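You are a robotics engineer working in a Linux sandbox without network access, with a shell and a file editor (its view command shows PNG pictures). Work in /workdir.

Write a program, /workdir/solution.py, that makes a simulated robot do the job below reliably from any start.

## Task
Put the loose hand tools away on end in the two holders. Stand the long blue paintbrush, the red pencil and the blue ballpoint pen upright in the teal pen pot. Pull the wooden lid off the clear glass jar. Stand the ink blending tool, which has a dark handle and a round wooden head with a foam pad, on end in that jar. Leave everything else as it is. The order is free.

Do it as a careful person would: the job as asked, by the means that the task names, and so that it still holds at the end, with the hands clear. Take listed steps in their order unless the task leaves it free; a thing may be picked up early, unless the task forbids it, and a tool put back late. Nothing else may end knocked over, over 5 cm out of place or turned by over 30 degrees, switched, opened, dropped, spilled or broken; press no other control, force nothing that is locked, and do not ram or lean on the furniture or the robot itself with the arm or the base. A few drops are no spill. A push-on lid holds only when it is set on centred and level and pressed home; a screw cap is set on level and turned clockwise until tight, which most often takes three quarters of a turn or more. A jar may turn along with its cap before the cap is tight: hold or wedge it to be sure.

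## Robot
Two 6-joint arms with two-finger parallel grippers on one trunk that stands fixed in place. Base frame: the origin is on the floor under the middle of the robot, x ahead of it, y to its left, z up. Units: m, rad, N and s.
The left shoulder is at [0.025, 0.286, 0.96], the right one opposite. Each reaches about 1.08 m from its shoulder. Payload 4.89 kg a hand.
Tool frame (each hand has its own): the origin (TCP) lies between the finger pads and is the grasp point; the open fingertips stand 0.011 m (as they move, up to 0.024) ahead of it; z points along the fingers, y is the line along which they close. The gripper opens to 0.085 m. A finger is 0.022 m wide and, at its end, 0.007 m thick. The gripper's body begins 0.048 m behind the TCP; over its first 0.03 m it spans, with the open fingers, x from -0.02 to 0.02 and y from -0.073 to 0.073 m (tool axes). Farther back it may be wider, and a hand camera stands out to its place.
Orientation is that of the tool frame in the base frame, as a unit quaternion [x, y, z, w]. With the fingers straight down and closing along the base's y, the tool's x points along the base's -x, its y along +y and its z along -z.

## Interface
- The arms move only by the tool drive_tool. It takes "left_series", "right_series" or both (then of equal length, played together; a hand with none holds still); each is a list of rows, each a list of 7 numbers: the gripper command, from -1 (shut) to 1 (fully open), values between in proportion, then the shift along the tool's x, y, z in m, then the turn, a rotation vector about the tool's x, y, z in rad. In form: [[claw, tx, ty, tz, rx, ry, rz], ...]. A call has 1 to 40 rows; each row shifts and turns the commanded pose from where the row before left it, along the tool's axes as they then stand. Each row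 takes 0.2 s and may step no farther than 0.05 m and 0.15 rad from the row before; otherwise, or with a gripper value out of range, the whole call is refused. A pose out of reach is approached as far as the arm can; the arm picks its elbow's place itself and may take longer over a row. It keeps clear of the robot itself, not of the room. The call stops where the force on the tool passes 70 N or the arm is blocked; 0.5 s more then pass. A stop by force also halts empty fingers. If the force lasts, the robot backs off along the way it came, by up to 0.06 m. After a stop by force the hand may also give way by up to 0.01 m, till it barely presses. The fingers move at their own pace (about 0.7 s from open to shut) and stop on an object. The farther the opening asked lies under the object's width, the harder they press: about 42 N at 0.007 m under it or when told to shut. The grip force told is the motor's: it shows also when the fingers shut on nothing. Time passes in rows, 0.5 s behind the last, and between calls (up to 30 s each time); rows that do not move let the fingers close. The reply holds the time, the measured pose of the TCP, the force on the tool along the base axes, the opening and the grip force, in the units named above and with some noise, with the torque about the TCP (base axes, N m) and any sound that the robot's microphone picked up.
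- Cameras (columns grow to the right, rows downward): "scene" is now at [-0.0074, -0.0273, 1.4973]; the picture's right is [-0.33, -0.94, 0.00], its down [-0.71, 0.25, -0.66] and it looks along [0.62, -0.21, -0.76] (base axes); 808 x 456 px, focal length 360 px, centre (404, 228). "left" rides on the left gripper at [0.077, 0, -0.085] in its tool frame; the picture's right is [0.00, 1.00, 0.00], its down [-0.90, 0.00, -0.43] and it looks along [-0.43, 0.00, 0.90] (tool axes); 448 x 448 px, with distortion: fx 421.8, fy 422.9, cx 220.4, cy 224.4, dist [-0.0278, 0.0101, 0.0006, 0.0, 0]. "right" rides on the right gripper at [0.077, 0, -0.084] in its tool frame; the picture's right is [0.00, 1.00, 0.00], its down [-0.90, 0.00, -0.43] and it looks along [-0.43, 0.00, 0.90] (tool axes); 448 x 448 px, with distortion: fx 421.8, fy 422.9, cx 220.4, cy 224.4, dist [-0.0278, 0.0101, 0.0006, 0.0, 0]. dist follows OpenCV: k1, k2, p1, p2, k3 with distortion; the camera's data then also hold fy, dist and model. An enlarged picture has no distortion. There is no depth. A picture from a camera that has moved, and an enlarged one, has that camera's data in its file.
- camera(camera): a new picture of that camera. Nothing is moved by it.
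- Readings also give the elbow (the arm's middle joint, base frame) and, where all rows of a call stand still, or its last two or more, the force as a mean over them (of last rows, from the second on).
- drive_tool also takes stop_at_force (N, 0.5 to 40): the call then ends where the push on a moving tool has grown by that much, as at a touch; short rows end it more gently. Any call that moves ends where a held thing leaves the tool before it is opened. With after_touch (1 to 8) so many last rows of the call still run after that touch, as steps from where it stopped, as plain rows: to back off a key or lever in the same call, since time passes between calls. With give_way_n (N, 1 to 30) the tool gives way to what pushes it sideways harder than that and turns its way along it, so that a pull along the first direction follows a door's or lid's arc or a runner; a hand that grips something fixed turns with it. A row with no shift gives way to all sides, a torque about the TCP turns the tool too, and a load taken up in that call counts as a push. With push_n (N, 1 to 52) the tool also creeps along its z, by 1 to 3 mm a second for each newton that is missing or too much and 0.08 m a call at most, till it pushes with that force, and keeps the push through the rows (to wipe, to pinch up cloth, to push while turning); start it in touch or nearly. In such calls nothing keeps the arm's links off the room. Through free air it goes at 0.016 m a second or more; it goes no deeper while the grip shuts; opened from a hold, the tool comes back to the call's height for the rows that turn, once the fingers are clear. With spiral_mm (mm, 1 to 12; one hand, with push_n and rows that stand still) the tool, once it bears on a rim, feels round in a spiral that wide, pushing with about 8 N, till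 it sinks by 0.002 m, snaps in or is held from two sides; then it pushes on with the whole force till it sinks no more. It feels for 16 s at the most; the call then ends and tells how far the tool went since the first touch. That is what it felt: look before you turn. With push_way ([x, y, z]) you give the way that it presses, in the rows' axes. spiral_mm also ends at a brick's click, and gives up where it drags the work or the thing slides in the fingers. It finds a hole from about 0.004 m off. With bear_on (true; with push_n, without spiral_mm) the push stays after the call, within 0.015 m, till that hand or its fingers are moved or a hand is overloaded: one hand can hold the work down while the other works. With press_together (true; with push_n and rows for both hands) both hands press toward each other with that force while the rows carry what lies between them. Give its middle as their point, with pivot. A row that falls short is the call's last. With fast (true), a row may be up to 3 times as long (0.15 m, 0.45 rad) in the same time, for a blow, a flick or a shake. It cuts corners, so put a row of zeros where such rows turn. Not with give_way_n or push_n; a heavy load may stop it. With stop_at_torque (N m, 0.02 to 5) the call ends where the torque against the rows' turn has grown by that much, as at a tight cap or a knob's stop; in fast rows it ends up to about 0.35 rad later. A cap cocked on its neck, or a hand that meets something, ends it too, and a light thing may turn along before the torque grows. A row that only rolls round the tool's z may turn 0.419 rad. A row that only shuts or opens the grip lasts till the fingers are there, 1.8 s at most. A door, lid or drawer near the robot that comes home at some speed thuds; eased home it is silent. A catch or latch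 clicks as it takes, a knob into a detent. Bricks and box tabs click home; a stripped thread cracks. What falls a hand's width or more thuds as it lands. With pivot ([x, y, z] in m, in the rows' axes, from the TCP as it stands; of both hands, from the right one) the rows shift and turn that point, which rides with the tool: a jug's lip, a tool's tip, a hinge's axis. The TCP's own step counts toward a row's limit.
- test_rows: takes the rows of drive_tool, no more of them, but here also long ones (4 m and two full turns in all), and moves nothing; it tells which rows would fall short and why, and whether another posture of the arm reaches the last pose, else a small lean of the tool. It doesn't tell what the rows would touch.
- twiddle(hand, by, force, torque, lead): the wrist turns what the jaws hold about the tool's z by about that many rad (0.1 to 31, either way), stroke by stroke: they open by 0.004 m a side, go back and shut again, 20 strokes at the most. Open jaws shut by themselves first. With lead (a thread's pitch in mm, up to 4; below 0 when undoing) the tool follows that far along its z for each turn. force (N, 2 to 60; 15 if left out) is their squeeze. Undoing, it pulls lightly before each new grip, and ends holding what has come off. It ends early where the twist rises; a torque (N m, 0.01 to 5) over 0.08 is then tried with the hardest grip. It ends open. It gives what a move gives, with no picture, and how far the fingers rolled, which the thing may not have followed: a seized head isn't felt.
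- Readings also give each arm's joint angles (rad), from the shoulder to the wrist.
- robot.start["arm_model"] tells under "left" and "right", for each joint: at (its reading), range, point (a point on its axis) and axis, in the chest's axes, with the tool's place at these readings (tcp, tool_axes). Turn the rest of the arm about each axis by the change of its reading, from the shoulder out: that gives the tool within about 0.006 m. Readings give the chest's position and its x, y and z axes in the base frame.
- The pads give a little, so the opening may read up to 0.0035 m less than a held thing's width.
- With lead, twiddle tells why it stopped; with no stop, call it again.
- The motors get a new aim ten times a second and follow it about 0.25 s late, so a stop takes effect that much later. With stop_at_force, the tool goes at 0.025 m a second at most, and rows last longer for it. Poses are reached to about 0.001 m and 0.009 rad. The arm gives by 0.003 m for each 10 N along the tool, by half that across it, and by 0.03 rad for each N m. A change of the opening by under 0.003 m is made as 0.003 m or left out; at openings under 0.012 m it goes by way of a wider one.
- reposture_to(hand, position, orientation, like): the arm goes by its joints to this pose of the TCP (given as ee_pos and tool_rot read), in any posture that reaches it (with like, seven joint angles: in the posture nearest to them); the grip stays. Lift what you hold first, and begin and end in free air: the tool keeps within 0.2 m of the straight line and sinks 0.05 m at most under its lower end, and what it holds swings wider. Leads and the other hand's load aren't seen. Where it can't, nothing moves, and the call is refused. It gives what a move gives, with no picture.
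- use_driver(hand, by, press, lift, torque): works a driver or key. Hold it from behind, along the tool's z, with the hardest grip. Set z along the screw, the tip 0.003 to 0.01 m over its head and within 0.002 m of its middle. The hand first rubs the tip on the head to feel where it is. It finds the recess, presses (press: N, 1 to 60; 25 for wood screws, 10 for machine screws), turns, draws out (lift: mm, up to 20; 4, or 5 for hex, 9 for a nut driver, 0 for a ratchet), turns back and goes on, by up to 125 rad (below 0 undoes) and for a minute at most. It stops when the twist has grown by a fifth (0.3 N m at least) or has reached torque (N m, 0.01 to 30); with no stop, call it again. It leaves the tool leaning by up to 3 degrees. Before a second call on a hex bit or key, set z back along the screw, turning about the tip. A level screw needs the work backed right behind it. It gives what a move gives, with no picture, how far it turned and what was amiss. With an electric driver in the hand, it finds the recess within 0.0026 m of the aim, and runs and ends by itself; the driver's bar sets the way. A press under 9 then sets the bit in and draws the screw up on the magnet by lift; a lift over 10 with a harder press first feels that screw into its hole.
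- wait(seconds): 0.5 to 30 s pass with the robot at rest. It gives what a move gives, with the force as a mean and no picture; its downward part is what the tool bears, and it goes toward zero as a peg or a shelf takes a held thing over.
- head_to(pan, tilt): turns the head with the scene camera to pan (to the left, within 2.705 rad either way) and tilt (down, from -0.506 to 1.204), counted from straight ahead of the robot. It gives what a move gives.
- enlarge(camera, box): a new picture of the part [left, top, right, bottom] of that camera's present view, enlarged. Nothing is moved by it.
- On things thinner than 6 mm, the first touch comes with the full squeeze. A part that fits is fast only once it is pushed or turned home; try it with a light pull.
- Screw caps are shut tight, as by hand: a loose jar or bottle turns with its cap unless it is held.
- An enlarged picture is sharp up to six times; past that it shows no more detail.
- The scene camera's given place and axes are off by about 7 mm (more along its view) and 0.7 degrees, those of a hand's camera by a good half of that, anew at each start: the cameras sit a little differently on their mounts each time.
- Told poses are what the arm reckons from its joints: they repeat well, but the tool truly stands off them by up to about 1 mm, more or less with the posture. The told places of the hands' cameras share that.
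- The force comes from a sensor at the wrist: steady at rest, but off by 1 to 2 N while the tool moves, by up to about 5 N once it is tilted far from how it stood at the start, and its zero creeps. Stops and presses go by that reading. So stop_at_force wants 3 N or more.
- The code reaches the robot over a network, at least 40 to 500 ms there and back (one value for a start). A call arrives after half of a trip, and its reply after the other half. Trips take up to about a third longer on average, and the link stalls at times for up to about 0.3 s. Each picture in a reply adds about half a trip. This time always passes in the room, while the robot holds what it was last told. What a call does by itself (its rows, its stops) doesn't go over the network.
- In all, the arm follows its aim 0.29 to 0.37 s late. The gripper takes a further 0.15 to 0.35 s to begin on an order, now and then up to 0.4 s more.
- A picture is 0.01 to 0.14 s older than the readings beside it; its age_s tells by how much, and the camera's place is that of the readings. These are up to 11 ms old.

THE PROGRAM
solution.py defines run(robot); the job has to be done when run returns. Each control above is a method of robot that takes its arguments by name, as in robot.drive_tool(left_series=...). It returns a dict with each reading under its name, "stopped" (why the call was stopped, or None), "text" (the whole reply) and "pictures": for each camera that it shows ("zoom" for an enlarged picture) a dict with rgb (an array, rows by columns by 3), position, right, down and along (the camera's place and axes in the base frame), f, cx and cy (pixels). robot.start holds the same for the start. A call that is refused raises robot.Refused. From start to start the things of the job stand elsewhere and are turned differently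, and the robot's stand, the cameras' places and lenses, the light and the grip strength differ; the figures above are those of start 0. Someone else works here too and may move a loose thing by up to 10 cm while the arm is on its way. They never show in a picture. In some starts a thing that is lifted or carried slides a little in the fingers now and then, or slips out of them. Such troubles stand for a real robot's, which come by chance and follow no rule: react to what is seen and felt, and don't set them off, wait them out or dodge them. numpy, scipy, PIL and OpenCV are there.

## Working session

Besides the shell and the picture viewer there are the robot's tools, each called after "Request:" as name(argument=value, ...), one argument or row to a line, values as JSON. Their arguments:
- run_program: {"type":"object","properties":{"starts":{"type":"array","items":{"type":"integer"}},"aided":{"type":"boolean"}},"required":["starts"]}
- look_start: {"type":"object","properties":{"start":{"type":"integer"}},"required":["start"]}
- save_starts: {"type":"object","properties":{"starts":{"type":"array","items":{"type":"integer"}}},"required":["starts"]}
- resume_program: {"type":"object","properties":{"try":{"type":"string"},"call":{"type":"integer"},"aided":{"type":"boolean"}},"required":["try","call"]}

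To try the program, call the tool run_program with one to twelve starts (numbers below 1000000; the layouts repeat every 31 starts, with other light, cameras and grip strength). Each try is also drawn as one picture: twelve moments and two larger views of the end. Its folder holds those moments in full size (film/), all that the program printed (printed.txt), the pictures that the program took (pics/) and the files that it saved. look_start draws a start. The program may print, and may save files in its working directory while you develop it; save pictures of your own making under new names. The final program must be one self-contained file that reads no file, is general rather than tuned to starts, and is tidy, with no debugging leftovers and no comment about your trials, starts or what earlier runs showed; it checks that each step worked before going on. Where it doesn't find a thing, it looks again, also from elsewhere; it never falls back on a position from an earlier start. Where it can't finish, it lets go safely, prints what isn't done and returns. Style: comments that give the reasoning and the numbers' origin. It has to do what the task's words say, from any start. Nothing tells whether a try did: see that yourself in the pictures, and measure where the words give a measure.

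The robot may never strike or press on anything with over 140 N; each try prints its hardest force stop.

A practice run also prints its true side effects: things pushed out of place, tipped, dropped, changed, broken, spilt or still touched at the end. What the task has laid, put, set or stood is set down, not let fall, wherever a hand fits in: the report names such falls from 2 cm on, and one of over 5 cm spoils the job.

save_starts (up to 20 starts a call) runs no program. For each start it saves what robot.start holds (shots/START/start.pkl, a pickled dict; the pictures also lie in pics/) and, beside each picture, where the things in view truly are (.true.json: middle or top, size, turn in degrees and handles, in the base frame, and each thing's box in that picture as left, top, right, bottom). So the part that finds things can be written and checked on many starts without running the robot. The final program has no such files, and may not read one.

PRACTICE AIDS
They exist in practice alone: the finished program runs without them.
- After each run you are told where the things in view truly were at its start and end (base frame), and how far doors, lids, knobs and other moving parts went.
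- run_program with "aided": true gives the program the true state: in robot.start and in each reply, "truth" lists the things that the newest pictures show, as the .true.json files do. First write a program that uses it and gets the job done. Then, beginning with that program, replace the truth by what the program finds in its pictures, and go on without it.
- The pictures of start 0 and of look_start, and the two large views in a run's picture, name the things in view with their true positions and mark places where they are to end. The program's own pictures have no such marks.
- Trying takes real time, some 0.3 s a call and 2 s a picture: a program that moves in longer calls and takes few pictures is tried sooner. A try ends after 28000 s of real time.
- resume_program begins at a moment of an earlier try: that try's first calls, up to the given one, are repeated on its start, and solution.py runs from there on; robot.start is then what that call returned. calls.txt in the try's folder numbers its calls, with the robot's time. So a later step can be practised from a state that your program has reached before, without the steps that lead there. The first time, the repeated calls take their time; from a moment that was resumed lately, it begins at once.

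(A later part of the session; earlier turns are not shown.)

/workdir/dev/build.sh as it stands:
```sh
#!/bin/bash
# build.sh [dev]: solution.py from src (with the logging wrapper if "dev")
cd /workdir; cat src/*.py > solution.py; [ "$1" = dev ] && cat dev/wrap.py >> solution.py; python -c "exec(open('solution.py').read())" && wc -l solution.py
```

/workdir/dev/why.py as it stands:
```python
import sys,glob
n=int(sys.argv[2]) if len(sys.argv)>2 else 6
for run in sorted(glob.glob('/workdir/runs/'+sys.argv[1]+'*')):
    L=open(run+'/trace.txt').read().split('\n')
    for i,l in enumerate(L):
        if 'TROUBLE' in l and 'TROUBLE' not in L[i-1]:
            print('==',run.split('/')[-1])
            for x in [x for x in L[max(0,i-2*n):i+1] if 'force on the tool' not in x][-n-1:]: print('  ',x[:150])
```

Request:
run_program(
  starts=[422,423,424,425,426,427,428,429,430,431,432,433],
)

```text
start 422: the program ran to its end; ended at 932 s after 445 calls; force stops 0; side effects: none; picture: runs/034_start422/film.png
truly, at the start (base frame, m): art brush middle [0.853, 0.293, 0.765], turned -179.0 degrees; teal pen pot middle [0.872, 0.162, 0.809], turned -175.0 degrees; pencil middle [0.712, 0.053, 0.764], turned 98.0 degrees; pen middle [0.825, -0.514, 0.765], turned 58.0 degrees; glass storage jar middle [0.727, -0.183, 0.807], turned -105.0 degrees; ink blending tool middle [0.794, 0.36, 0.775], turned -90.0 degrees; lid middle [0.727, -0.183, 0.857], turned -105.0 degrees
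truly, at the end (base frame, m): art brush middle [0.872, 0.199, 0.876], turned 100.0 degrees; teal pen pot middle [0.871, 0.164, 0.809], turned -174.0 degrees; pencil middle [0.84, 0.164, 0.849], turned 175.0 degrees; pen middle [0.881, 0.139, 0.834], turned 118.0 degrees; glass storage jar middle [0.725, -0.184, 0.807], turned -105.0 degrees; ink blending tool middle [0.73, -0.191, 0.805], turned 39.0 degrees
truly, parts that move: press crank turns from 0 (shut) to 360 (open) degrees: 0 at the start, 0 to 0 on the way, 0 at the end; leaf tape end turns from -70 (shut) to 70 (open) degrees: 0 at the start, 0 to 0 on the way, 0 at the end; bottom page margin turns from -150 (shut) to 150 (open) degrees: 0 at the start, 0 to 0 on the way, 0 at the end; lower page margin turns from -150 (shut) to 150 (open) degrees: -0 at the start, -0 to -0 on the way, -0 at the end; embossing folder lid turns from 0 (shut) to 78 (open) degrees: -0 at the start, -0 to -0 on the way, -0 at the end; press bed slides from 0 (shut) to 165 (open) mm: 0 at the start, 0 to 0 on the way, 0 at the end
Could not stand the pen in the pot: the right arm was stopped: stopped in row 9 (right hand): the held thing left the tool; the commanded pose is now the measured one
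Could not stand the pen in the pot: the right arm was stopped: stopped in row 9 (right hand): the held thing left the tool; the commanded pose is now the measured one
The job is done.
calls 445 pics 86 real 1576 cpu 163

start 423: the program ran to its end; ended at 920 s after 408 calls; force stops 0; side effects: none; picture: runs/034_start423/film.png
truly, at the start (base frame, m): art brush middle [0.762, 0.06, 0.765], turned 82.0 degrees; teal pen pot middle [0.801, -0.121, 0.809], turned 144.0 degrees; pencil middle [0.637, 0.037, 0.764], turned -29.0 degrees; pen middle [0.634, -0.452, 0.765], turned -101.0 degrees; glass storage jar middle [0.727, -0.453, 0.807], turned -156.0 degrees; ink blending tool middle [0.744, 0.26, 0.775], turned -90.0 degrees; lid middle [0.727, -0.453, 0.857], turned -156.0 degrees
truly, at the end (base frame, m): art brush middle [0.803, -0.16, 0.876], turned -90.0 degrees; teal pen pot middle [0.802, -0.125, 0.809], turned 143.0 degrees; pencil middle [0.775, -0.109, 0.849], turned 150.0 degrees; pen middle [0.815, -0.102, 0.834], turned -116.0 degrees; glass storage jar middle [0.728, -0.455, 0.807], turned -155.0 degrees; ink blending tool middle [0.733, -0.45, 0.805], turned -138.0 degrees
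truly, parts that move: embossing folder lid turns from 0 (shut) to 78 (open) degrees: -0 at the start, -0 to -0 on the way, -0 at the end; press bed slides from 0 (shut) to 165 (open) mm: 0 at the start, 0 to 0 on the way, 0 at the end; press crank turns from 0 (shut) to 360 (open) degrees: 0 at the start, 0 to 0 on the way, 0 at the end; bottom page margin turns from -150 (shut) to 150 (open) degrees: 0 at the start, 0 to 0 on the way, 0 at the end; lower page margin turns from -150 (shut) to 150 (open) degrees: -0 at the start, -0 to -0 on the way, -0 at the end
The job is done.
calls 408 pics 81 real 1538 cpu 162

start 424: the program ran to its end; ended at 929 s after 395 calls; force stops 0; side effects: none; picture: runs/034_start424/film.png
truly, at the start (base frame, m): art brush middle [0.878, 0.114, 0.765], turned -89.0 degrees; teal pen pot middle [0.826, -0.061, 0.809], turned -173.0 degrees; pencil middle [0.784, 0.093, 0.764], turned -124.0 degrees; pen middle [0.865, -0.385, 0.765], turned 22.0 degrees; glass storage jar middle [0.814, -0.17, 0.807], turned -112.0 degrees; ink blending tool middle [0.844, 0.31, 0.775], turned -90.0 degrees; lid middle [0.814, -0.17, 0.857], turned -112.0 degrees
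truly, at the end (base frame, m): art brush middle [0.826, -0.1, 0.876], turned -85.0 degrees; teal pen pot middle [0.826, -0.065, 0.809], turned -172.0 degrees; pencil middle [0.796, -0.065, 0.849], turned -179.0 degrees; pen middle [0.825, -0.037, 0.834], turned -103.0 degrees; glass storage jar middle [0.814, -0.17, 0.807], turned -112.0 degrees; ink blending tool middle [0.814, -0.171, 0.805], turned 40.0 degrees; lid middle [0.755, -0.303, 0.773], turned -112.0 degrees
truly, parts that move: press crank turns from 0 (shut) to 360 (open) degrees: 0 at the start, 0 to 0 on the way, 0 at the end; embossing folder lid turns from 0 (shut) to 78 (open) degrees: -0 at the start, -0 to -0 on the way, -0 at the end; press bed slides from 0 (shut) to 165 (open) mm: 0 at the start, 0 to 0 on the way, 0 at the end; bottom page margin turns from -150 (shut) to 150 (open) degrees: 0 at the start, 0 to 0 on the way, 0 at the end; lower page margin turns from -150 (shut) to 150 (open) degrees: -0 at the start, -0 to -0 on the way, -0 at the end
The job is done.
calls 395 pics 79 real 1511 cpu 143

start 425: the program ran to its end; ended at 1108 s after 476 calls; force stops 0; side effects: none; picture: runs/034_start425/film.png
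truly, at the start (base frame, m): art brush middle [0.838, 0.201, 0.765], turned -7.0 degrees; teal pen pot middle [0.863, -0.15, 0.809], turned -146.0 degrees; pencil middle [0.673, -0.059, 0.764], turned -50.0 degrees; pen middle [0.668, -0.485, 0.765], turned -113.0 degrees; glass storage jar middle [0.689, -0.205, 0.807], turned -22.0 degrees; ink blending tool middle [0.794, 0.26, 0.775], turned -90.0 degrees; lid middle [0.689, -0.205, 0.857], turned -22.0 degrees
truly, at the end (base frame, m): art brush middle [0.833, -0.173, 0.875], turned -132.0 degrees; teal pen pot middle [0.863, -0.152, 0.809], turned -144.0 degrees; pencil middle [0.879, -0.178, 0.849], turned -63.0 degrees; pen middle [0.875, -0.127, 0.834], turned -119.0 degrees; glass storage jar middle [0.688, -0.206, 0.807], turned -22.0 degrees; ink blending tool middle [0.69, -0.2, 0.805], turned 159.0 degrees
truly, parts that move: embossing folder lid turns from 0 (shut) to 78 (open) degrees: -0 at the start, -0 to -0 on the way, -0 at the end; press bed slides from 0 (shut) to 165 (open) mm: 0 at the start, 0 to 0 on the way, 0 at the end; press crank turns from 0 (shut) to 360 (open) degrees: 0 at the start, 0 to 0 on the way, 0 at the end; bottom page margin turns from -150 (shut) to 150 (open) degrees: 0 at the start, 0 to 0 on the way, 0 at the end; lower page margin turns from -150 (shut) to 150 (open) degrees: -0 at the start, -0 to -0 on the way, -0 at the end
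The job is done.
calls 476 pics 88 real 1784 cpu 176

start 426: the program ran to its end; ended at 968 s after 431 calls; force stops 0; side effects: none; picture: runs/034_start426/film.png
truly, at the start (base frame, m): art brush middle [0.81, 0.2, 0.765], turned 0.0 degrees; teal pen pot middle [0.775, -0.087, 0.809], turned 17.0 degrees; pencil middle [0.65, 0.302, 0.764], turned -96.0 degrees; pen middle [0.634, -0.496, 0.765], turned -155.0 degrees; glass storage jar middle [0.683, -0.326, 0.807], turned 107.0 degrees; ink blending tool middle [0.744, 0.26, 0.775], turned -90.0 degrees; lid middle [0.683, -0.326, 0.857], turned 107.0 degrees
truly, at the end (base frame, m): art brush middle [0.774, -0.127, 0.875], turned -91.0 degrees; teal pen pot middle [0.775, -0.091, 0.809], turned 17.0 degrees; pencil middle [0.745, -0.091, 0.849], turned 177.0 degrees; pen middle [0.786, -0.067, 0.834], turned -113.0 degrees; glass storage jar middle [0.684, -0.327, 0.807], turned 107.0 degrees; ink blending tool middle [0.687, -0.33, 0.805], turned 144.0 degrees
truly, parts that move: embossing folder lid turns from 0 (shut) to 78 (open) degrees: -0 at the start, -0 to -0 on the way, -0 at the end; press bed slides from 0 (shut) to 165 (open) mm: 0 at the start, 0 to 0 on the way, 0 at the end; press crank turns from 0 (shut) to 360 (open) degrees: 0 at the start, 0 to 0 on the way, 0 at the end; bottom page margin turns from -150 (shut) to 150 (open) degrees: 0 at the start, 0 to 0 on the way, 0 at the end; lower page margin turns from -150 (shut) to 150 (open) degrees: -0 at the start, -0 to -0 on the way, -0 at the end
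Could not stand the pencil in the pot: the right arm was stopped: stopped in row 12 (right hand): the held thing left the tool; the commanded pose is now the measured one
The job is done.
calls 431 pics 82 real 1588 cpu 162

start 427: the program ran to its end; ended at 971 s after 433 calls; force stops 0; side effects: none; picture: runs/034_start427/film.png
truly, at the start (base frame, m): art brush middle [0.895, 0.114, 0.765], turned -95.0 degrees; teal pen pot middle [0.672, -0.017, 0.809], turned 20.0 degrees; pencil middle [0.701, 0.159, 0.764], turned -85.0 degrees; pen middle [0.762, -0.115, 0.765], turned 178.0 degrees; glass storage jar middle [0.868, -0.396, 0.807], turned -7.0 degrees; ink blending tool middle [0.794, 0.36, 0.775], turned -90.0 degrees; lid middle [0.868, -0.396, 0.857], turned -7.0 degrees
truly, at the end (base frame, m): art brush middle [0.674, -0.057, 0.875], turned -99.0 degrees; teal pen pot middle [0.673, -0.021, 0.809], turned 18.0 degrees; pencil middle [0.645, -0.007, 0.849], turned 149.0 degrees; pen middle [0.686, 0.002, 0.834], turned -125.0 degrees; glass storage jar middle [0.867, -0.401, 0.807], turned -7.0 degrees; ink blending tool middle [0.872, -0.394, 0.805], turned -141.0 degrees; lid middle [0.707, -0.479, 0.773], turned 0.0 degrees
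truly, parts that move: bottom page margin turns from -150 (shut) to 150 (open) degrees: 0 at the start, 0 to 0 on the way, 0 at the end; lower page margin turns from -150 (shut) to 150 (open) degrees: -0 at the start, -0 to -0 on the way, -0 at the end; leaf tape end turns from -70 (shut) to 70 (open) degrees: 0 at the start, 0 to 0 on the way, 0 at the end; embossing folder lid turns from 0 (shut) to 78 (open) degrees: -0 at the start, -0 to -0 on the way, -0 at the end; press bed slides from 0 (shut) to 165 (open) mm: 0 at the start, 0 to 0 on the way, 0 at the end; press crank turns from 0 (shut) to 360 (open) degrees: 0 at the start, 0 to 0 on the way, 0 at the end
Could not stand the paintbrush in the pot: the paintbrush is not where it was
The job is done.
calls 433 pics 87 real 1679 cpu 153

start 428: the program ran to its end; ended at 995 s after 447 calls; force stops 0; side effects: none; picture: runs/034_start428/film.png
truly, at the start (base frame, m): art brush middle [0.793, 0.017, 0.765], turned 91.0 degrees; teal pen pot middle [0.679, -0.086, 0.809], turned 92.0 degrees; pencil middle [0.692, 0.028, 0.764], turned -27.0 degrees; pen middle [0.694, -0.252, 0.765], turned 137.0 degrees; glass storage jar middle [0.783, -0.466, 0.807], turned -34.0 degrees; ink blending tool middle [0.794, 0.31, 0.775], turned -90.0 degrees; lid middle [0.783, -0.466, 0.857], turned -34.0 degrees
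truly, at the end (base frame, m): art brush middle [0.677, -0.122, 0.876], turned -95.0 degrees; teal pen pot middle [0.679, -0.088, 0.809], turned 92.0 degrees; pencil middle [0.652, -0.073, 0.849], turned 149.0 degrees; pen middle [0.689, -0.063, 0.834], turned -108.0 degrees; glass storage jar middle [0.782, -0.468, 0.807], turned -34.0 degrees; ink blending tool middle [0.777, -0.454, 0.805], turned -143.0 degrees; lid middle [0.708, -0.63, 0.773], turned -34.0 degrees
truly, parts that move: press crank turns from 0 (shut) to 360 (open) degrees: 0 at the start, 0 to 0 on the way, 0 at the end; embossing folder lid turns from 0 (shut) to 78 (open) degrees: -0 at the start, -0 to -0 on the way, -0 at the end; bottom page margin turns from -150 (shut) to 150 (open) degrees: 0 at the start, 0 to 0 on the way, 0 at the end; lower page margin turns from -150 (shut) to 150 (open) degrees: -0 at the start, -0 to -0 on the way, -0 at the end; press bed slides from 0 (shut) to 165 (open) mm: 0 at the start, 0 to 0 on the way, 0 at the end
Could not stand the pencil in the pot: the left arm was stopped: stopped in row 6 (left hand): the held thing left the tool; the commanded pose is now the measured one
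The job is done.
calls 447 pics 88 real 1631 cpu 175

start 429: the program ran to its end; ended at 902 s after 441 calls; force stops 0; side effects: none; picture: runs/034_start429/film.png
truly, at the start (base frame, m): art brush middle [0.858, 0.17, 0.765], turned -117.0 degrees; teal pen pot middle [0.72, -0.081, 0.809], turned 40.0 degrees; pencil middle [0.688, 0.352, 0.764], turned 113.0 degrees; pen middle [0.732, -0.564, 0.765], turned 127.0 degrees; glass storage jar middle [0.79, -0.202, 0.807], turned -19.0 degrees; ink blending tool middle [0.794, 0.31, 0.775], turned -90.0 degrees; lid middle [0.79, -0.202, 0.857], turned -19.0 degrees
truly, at the end (base frame, m): art brush middle [0.719, -0.116, 0.876], turned -87.0 degrees; teal pen pot middle [0.72, -0.081, 0.809], turned 39.0 degrees; pencil middle [0.745, -0.064, 0.849], turned 32.0 degrees; pen middle [0.697, -0.067, 0.834], turned -27.0 degrees; glass storage jar middle [0.79, -0.202, 0.807], turned -19.0 degrees; ink blending tool middle [0.792, -0.197, 0.805], turned -127.0 degrees; lid middle [0.713, -0.333, 0.773], turned -23.0 degrees
truly, parts that move: press crank turns from 0 (shut) to 360 (open) degrees: 0 at the start, 0 to 0 on the way, 0 at the end; bottom page margin turns from -150 (shut) to 150 (open) degrees: 0 at the start, 0 to 0 on the way, 0 at the end; lower page margin turns from -150 (shut) to 150 (open) degrees: -0 at the start, -0 to -0 on the way, -0 at the end; embossing folder lid turns from 0 (shut) to 78 (open) degrees: -0 at the start, -0 to -0 on the way, -0 at the end; press bed slides from 0 (shut) to 165 (open) mm: 0 at the start, 0 to 0 on the way, 0 at the end
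Could not stand the paintbrush in the pot: the paintbrush is not in the left hand
Could not stand the pen in the pot: the right arm was stopped: stopped in row 8 (right hand): the held thing left the tool; the commanded pose is now the measured one
The job is done.
calls 441 pics 89 real 1606 cpu 154

start 430: the program ran to its end; ended at 864 s after 426 calls; force stops 0; side effects: none; picture: runs/034_start430/film.png
truly, at the start (base frame, m): art brush middle [0.881, 0.036, 0.765], turned -88.0 degrees; teal pen pot middle [0.799, -0.051, 0.809], turned 73.0 degrees; pencil middle [0.663, 0.149, 0.764], turned 109.0 degrees; pen middle [0.708, -0.381, 0.765], turned 5.0 degrees; glass storage jar middle [0.679, -0.096, 0.807], turned -28.0 degrees; ink blending tool middle [0.794, 0.36, 0.775], turned -90.0 degrees; lid middle [0.679, -0.096, 0.857], turned -28.0 degrees
truly, at the end (base frame, m): art brush middle [0.798, -0.089, 0.876], turned -78.0 degrees; teal pen pot middle [0.799, -0.054, 0.809], turned 73.0 degrees; pencil middle [0.83, -0.054, 0.849], turned 9.0 degrees; pen middle [0.798, -0.027, 0.834], turned -89.0 degrees; glass storage jar middle [0.68, -0.096, 0.807], turned -28.0 degrees; ink blending tool middle [0.677, -0.089, 0.805], turned -156.0 degrees
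truly, parts that move: bottom page margin turns from -150 (shut) to 150 (open) degrees: 0 at the start, 0 to 0 on the way, 0 at the end; lower page margin turns from -150 (shut) to 150 (open) degrees: -0 at the start, -0 to -0 on the way, -0 at the end; embossing folder lid turns from 0 (shut) to 78 (open) degrees: -0 at the start, -0 to -0 on the way, -0 at the end; press bed slides from 0 (shut) to 165 (open) mm: 0 at the start, 0 to 0 on the way, 0 at the end; press crank turns from 0 (shut) to 360 (open) degrees: 0 at the start, 0 to 0 on the way, 0 at the end; leaf tape end turns from -70 (shut) to 70 (open) degrees: 0 at the start, 0 to 0 on the way, 0 at the end
Could not stand the paintbrush in the pot: the left arm was stopped: stopped in row 6 (left hand): the held thing left the tool; the commanded pose is now the measured one
The job is done.
calls 426 pics 85 real 1497 cpu 144

start 431: the program ran to its end; ended at 1223 s after 495 calls; force stops 0; side effects: none; picture: runs/034_start431/film.png
truly, at the start (base frame, m): art brush middle [0.911, 0.11, 0.765], turned 65.0 degrees; teal pen pot middle [0.886, -0.266, 0.809], turned -72.0 degrees; pencil middle [0.746, 0.06, 0.764], turned 19.0 degrees; pen middle [0.819, -0.169, 0.765], turned 15.0 degrees; glass storage jar middle [0.739, -0.378, 0.807], turned 158.0 degrees; ink blending tool middle [0.844, 0.31, 0.775], turned -90.0 degrees; lid middle [0.739, -0.378, 0.857], turned 158.0 degrees
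truly, at the end (base frame, m): art brush middle [0.882, -0.302, 0.876], turned -93.0 degrees; teal pen pot middle [0.886, -0.267, 0.809], turned -70.0 degrees; pencil middle [0.859, -0.252, 0.849], turned 150.0 degrees; pen middle [0.911, -0.257, 0.834], turned -147.0 degrees; glass storage jar middle [0.745, -0.379, 0.807], turned 161.0 degrees; ink blending tool middle [0.748, -0.377, 0.805], turned 128.0 degrees
truly, parts that move: bottom page margin turns from -150 (shut) to 150 (open) degrees: 0 at the start, 0 to 0 on the way, 0 at the end; lower page margin turns from -150 (shut) to 150 (open) degrees: -0 at the start, -0 to -0 on the way, -0 at the end; embossing folder lid turns from 0 (shut) to 78 (open) degrees: -0 at the start, -0 to -0 on the way, -0 at the end; press bed slides from 0 (shut) to 165 (open) mm: 0 at the start, 0 to 0 on the way, 0 at the end; press crank turns from 0 (shut) to 360 (open) degrees: 0 at the start, 0 to 0 on the way, 0 at the end; dotted tape end turns from -70 (shut) to 70 (open) degrees: -0 at the start, -0 to -0 on the way, -0 at the end
Could not put the jar back in its place: the right hand met something too soon on its way down
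Could not stand the pen in the pot: the right arm was stopped: stopped in row 6 (right hand): the held thing left the tool; the commanded pose is now the measured one
The job is done.
calls 495 pics 101 real 1855 cpu 156

start 432: the program ran to its end; ended at 856 s after 397 calls; force stops 0; side effects: none; picture: runs/034_start432/film.png
truly, at the start (base frame, m): art brush middle [0.842, 0.181, 0.765], turned 57.0 degrees; teal pen pot middle [0.862, -0.051, 0.809], turned 82.0 degrees; pencil middle [0.683, 0.199, 0.764], turned 50.0 degrees; pen middle [0.693, -0.295, 0.765], turned 99.0 degrees; glass storage jar middle [0.781, -0.216, 0.807], turned 101.0 degrees; ink blending tool middle [0.794, 0.36, 0.775], turned -90.0 degrees; lid middle [0.781, -0.216, 0.857], turned 101.0 degrees
truly, at the end (base frame, m): art brush middle [0.862, -0.087, 0.876], turned -84.0 degrees; teal pen pot middle [0.863, -0.053, 0.809], turned 82.0 degrees; pencil middle [0.832, -0.051, 0.849], turned -179.0 degrees; pen middle [0.875, -0.029, 0.834], turned -120.0 degrees; glass storage jar middle [0.779, -0.216, 0.807], turned 102.0 degrees; ink blending tool middle [0.774, -0.22, 0.805], turned 145.0 degrees
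truly, parts that move: bottom page margin turns from -150 (shut) to 150 (open) degrees: 0 at the start, 0 to 0 on the way, 0 at the end; lower page margin turns from -150 (shut) to 150 (open) degrees: -0 at the start, -0 to -0 on the way, -0 at the end; embossing folder lid turns from 0 (shut) to 78 (open) degrees: -0 at the start, -0 to -0 on the way, -0 at the end; press bed slides from 0 (shut) to 165 (open) mm: 0 at the start, 0 to 0 on the way, 0 at the end; press crank turns from 0 (shut) to 360 (open) degrees: 0 at the start, 0 to 0 on the way, 0 at the end
The job is done.
calls 397 pics 80 real 1398 cpu 139

start 433: the program ran to its end; ended at 925 s after 402 calls; force stops 0; side effects: none; picture: runs/034_start433/film.png
truly, at the start (base frame, m): art brush middle [0.858, 0.214, 0.765], turned -121.0 degrees; teal pen pot middle [0.683, -0.081, 0.809], turned 63.0 degrees; pencil middle [0.735, 0.223, 0.764], turned 85.0 degrees; pen middle [0.793, -0.397, 0.765], turned 109.0 degrees; glass storage jar middle [0.869, 0.002, 0.807], turned 77.0 degrees; ink blending tool middle [0.794, 0.36, 0.775], turned -90.0 degrees; lid middle [0.869, 0.002, 0.857], turned 77.0 degrees
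truly, at the end (base frame, m): art brush middle [0.682, -0.12, 0.875], turned -117.0 degrees; teal pen pot middle [0.684, -0.084, 0.809], turned 64.0 degrees; pencil middle [0.658, -0.067, 0.849], turned 148.0 degrees; pen middle [0.707, -0.072, 0.834], turned -149.0 degrees; glass storage jar middle [0.869, 0.0, 0.807], turned 77.0 degrees; ink blending tool middle [0.868, 0.002, 0.805], turned -139.0 degrees
truly, parts that move: bottom page margin turns from -150 (shut) to 150 (open) degrees: 0 at the start, 0 to 0 on the way, 0 at the end; lower page margin turns from -150 (shut) to 150 (open) degrees: -0 at the start, -0 to -0 on the way, -0 at the end; embossing folder lid turns from 0 (shut) to 78 (open) degrees: -0 at the start, -0 to -0 on the way, -0 at the end; press bed slides from 0 (shut) to 165 (open) mm: 0 at the start, 0 to 0 on the way, 0 at the end; press crank turns from 0 (shut) to 360 (open) degrees: 0 at the start, 0 to 0 on the way, 0 at the end
The job is done.
calls 402 pics 79 real 1549 cpu 152
```

```bash
cd /workdir; rm -rf src_v9; cp -r src src_v9; python dev/why.py 034_start431 10 | head -40; python dev/why.py 034_start429 8 | head -12; ls runs/034_start431/film
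```

```text
== 034_start431
   100   233   can lid [0.0, 0.73, 0.72] [0.7534 0.1842]  reach 0.03
   100   233   tools pencil 0.94  | pen 0.94  | ink bl 0.91  | paintb 0.9  6.2s
   100   233 RETURN_JAR
   103   247 pic 27 right inspect
   103   247   can jar [0.82] [ 0.7507 -0.0194]  reach 0.2
   108   257 pic 28 right take_jar
   108   257   can jar [0.78] [ 0.7499 -0.0186]  reach 0.03
   110   267   feel right False short [ 0.1 -0.3  0.3] last 32 F [ 0.4 -0.7  0.2]
   111   270   grip right 0.000 -> 0.0796
   114   281   feel right True short [ 1.5 -0.4 34.1] last 32 F [0.1 0.7 0.6]
   114   281 TROUBLE in return_jar the right hand met something too soon on its way down
== 034_start431
   274   668   tools pen 0.96  0.4s
   276   673   handover pen None None None 0.1s
   276   673 PICK pen 
   282   692 pic 60 left pick/confirm
   282   692   can pot [0.76] [ 0.8876 -0.2693]  reach 0.12
   285   698 pic 61 right pick
   285   698   again pen 0.96  moved [0. 0. 0.]
   288   706   feel right True short [0.2 0.2 5.6] last 10 F [ 0.5 -0.5  0.2]
   290   710   grip right 0.000 -> 0.0101
   291   712   stop stopped in row 6 (right hand): the held thing left the tool; []
   291   712 TROUBLE in pick the right arm was stopped: stopped in row 6 (right hand): the held thing left the tool; the commanded pose is now the measur
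== 034_start429
   169   321 pic 39 left inspect
   169   321   tools paintb 0.97  1.4s
   171   326   handover paintbrush left @0.085 t0.0 f1 [0.8458 0.2538 0.8199] slant -0.85 roll 3.1 7.2s
   171   326 PICK paintbrush 
   174   338 pic 40 left pick
   174   338   again paintbrush 0.9  moved [-8.4  4.3  0. ]
   177   344   feel left True short [ 0.8 -0.2  7.8] last 10 F [ 0.  -0.2  1.4]
   179   348   grip left 0.000 -> 0.0000
   179   348 TROUBLE in pick the paintbrush is not in the left hand
== 034_start429
   261   514   tools pen 0.97  0.4s
00_0s.png
01_48s.png
02_99s.png
03_131s.png
04_194s.png
05_284s.png
06_402s.png
07_566s.png
08_781s.png
09_914s.png
10_1070s.png
11_1223s.png
```

View /workdir/runs/034_start431/film.png

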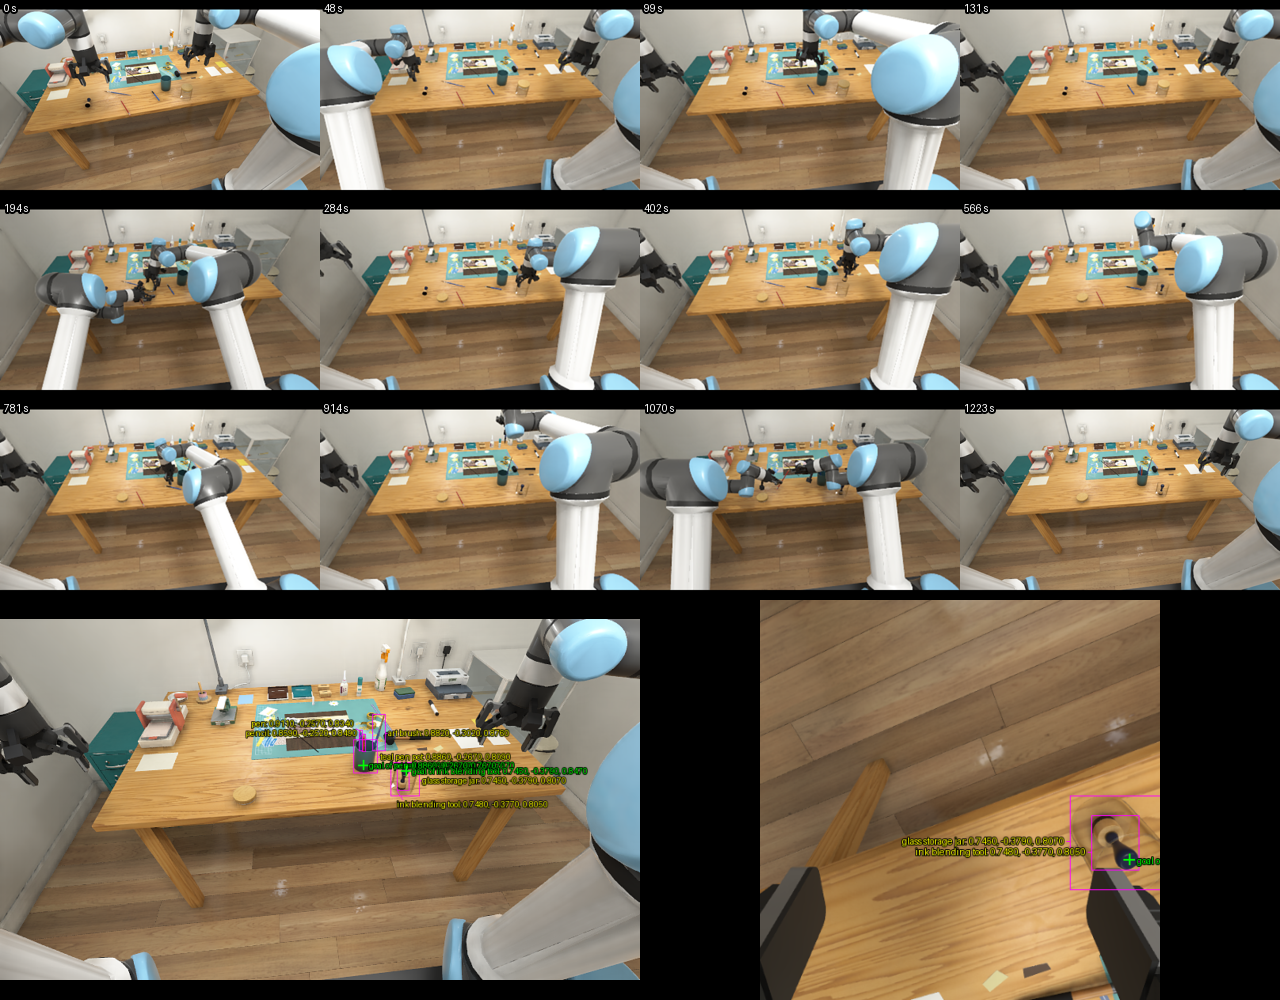

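```bash
cd /workdir; grep -n "" runs/034_start431/trace.txt | awk -F: '$1>0' | sed -n '/RETURN_JAR/,/PUT_AWAY/p' | cut -c1-170 | head -50; sed -n '105,122p' runs/034_start431/calls.txt | cut -c1-220
```

```text
62:100   233 RETURN_JAR
63:103   247 pic 27 right inspect
64:103   247   can jar [0.82] [ 0.7507 -0.0194]  reach 0.2
65:108   257 pic 28 right take_jar
66:108   257   can jar [0.78] [ 0.7499 -0.0186]  reach 0.03
67:110   267   feel right False short [ 0.1 -0.3  0.3] last 32 F [ 0.4 -0.7  0.2]
68:111   270   grip right 0.000 -> 0.0796
69:114   281   stop stopped in row 5 (right hand): the force on the tool changed []
70:114   281   feel right True short [ 1.5 -0.4 34.1] last 32 F [0.1 0.7 0.6]
71:114   281 TROUBLE in return_jar the right hand met something too soon on its way down
72:114   281 LET_GO left
73:115   284 LET_GO right
74:116   286   stop stopped in row 3 (right hand): the force on the tool changed []
75:116   286   feel right True short [  0.    0.  103.3] last 0 F [-1.  -0.3  1.5]
76:117   287   grip right 0.085 -> 0.0850
77:123   297 pic 29 scene survey
78:124   297 pic 30 scene survey
79:125   297 pic 31 scene survey
80:125   297   strip 0.678 0.959
81:125   297   can pot [0.84, 0.87, 0.0] [ 0.8895 -0.2656]  reach 0.03
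82:125   297   can jar [0.86, 0.86, 0.0] [ 0.7472 -0.3789]  reach 0.03
83:125   297   can lid [0.0, 0.73, 0.72] [0.7524 0.1832]  reach 0.03
84:125   297   tools pen 0.96  | pencil 0.94  | ink bl 0.91  | paintb 0.89  5.8s
85:125   297 RETURN_JAR
86:128   309 pic 32 right inspect
87:128   309   can jar [0.93] [ 0.7437 -0.3798]  reach 0.2
88:131   313 pic 33 scene survey
89:132   313 pic 34 scene survey
90:133   313 pic 35 scene survey
91:133   313   strip 0.678 0.959
92:133   313   can pot [0.83, 0.87, 0.0] [ 0.8895 -0.2656]  reach 0.03
93:133   313   can jar [0.87, 0.86, 0.0] [ 0.7476 -0.3793]  reach 0.03
94:133   313   can lid [0.0, 0.74, 0.72] [0.7533 0.1835]  reach 0.03
95:133   313   tools pen 0.96  | pencil 0.94  | ink bl 0.9  | paintb 0.89  5.9s
96:133   313 PUT_AWAY ink blending tool
105 252.2 s drive_tool
106 252.7 s test_rows
107 256.8 s drive_tool
108 257.1 s camera
109 259.7 s drive_tool
110 267.0 s drive_tool
111 269.9 s drive_tool
112 272.4 s drive_tool
113 278.6 s drive_tool
114 280.6 s drive_tool
115 283.9 s drive_tool
116 285.5 s drive_tool
117 287.4 s drive_tool
118 291.3 s drive_tool
119 291.7 s test_rows
120 293.6 s drive_tool
121 294.0 s test_rows
122 296.9 s drive_tool
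```

```bash
cd /workdir; dev/build.sh; awk 'length>110' solution.py | wc -l; grep -nE "open\(|pickle|truth|save|import |print\(|time\.|random" solution.py; python - <<'E'
import ast,re,collections
s=open('/workdir/solution.py').read(); t=ast.parse(s)
words=collections.Counter(re.findall(r'[A-Za-z_]\w*',s))
defs=set()
for n in ast.walk(t):
    if isinstance(n,(ast.FunctionDef,ast.ClassDef)): defs.add(n.name)
    elif isinstance(n,ast.Name) and isinstance(n.ctx,ast.Store): defs.add(n.id)
    elif isinstance(n,ast.Attribute) and isinstance(n.ctx,ast.Store): defs.add(n.attr)
    elif isinstance(n,ast.alias): defs.add(n.asname or n.name)
    elif isinstance(n,ast.arg): defs.add(n.arg)
print('used once:',[d for d in defs if words[d]<2])
for f in ast.walk(t):
    if isinstance(f,ast.FunctionDef):
        st={n.id for n in ast.walk(f) if isinstance(n,ast.Name) and isinstance(n.ctx,ast.Store)}|{a.arg for a in f.args.args}
        ld={n.id for n in ast.walk(f) if isinstance(n,ast.Name) and isinstance(n.ctx,ast.Load)}
        u=st-ld-{'_','self'}
        if u: print(f.name,u)
E
grep -niE "#.*(trial|run [0-9]|start [0-9]|earlier run|showed|practice|debug|tried|TODO)" solution.py; md5sum solution.py
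```

```text
2260 solution.py
0
2:import contextlib
3:import functools
4:import itertools
5:from collections import Counter, defaultdict, namedtuple
7:import cv2
8:import numpy as np
9:from scipy import ndimage, sparse, spatial
10:from scipy.sparse.csgraph import dijkstra
11:from scipy.spatial.transform import Rotation, Slerp
407:    def jar_is_open(self):
477:        self.random = np.random.default_rng(0)
636:            target = start + self.random.random() * (goal - start)
637:            target += self.random.normal(0, 0.3 + attempt / 1500, 6)
639:            node = branch[-1] + self.random.uniform(0.05, 0.6) * unit(target - branch[-1])
1221:        cost = cost + self.whim * self.rig.random.random(gap.shape)
1539:            grips, cost = self.top_grips(hand, start, "jar" if self.room.jar_is_open() else "lid")
1820:            moved, closed = None, name == "jar" and not self.room.jar_is_open()
1950:        self.enclose(hand, shifted(grip, shift), 0.032 if self.room.jar_is_open() else 0.023)
1972:        if room.jar_is_open():
2214:        if not room.jar_is_open():
2220:                ready = room.jar_is_open() if tool.holder == "jar" else "pot" in room.cans
2233:                print(f"Could not free the {hand} hand: {trouble}")
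2252:                print(f"Could not {name}: {trouble}")
2256:        print("Not done: " + "; ".join(left) if left else "The job is done.")
used once: []
1214:        self.whim = 0.0         # chance in the costs, so that a step that failed is tried another way
d9856b2d0f4a74cdd8b4f8357c39e64f  solution.py
```

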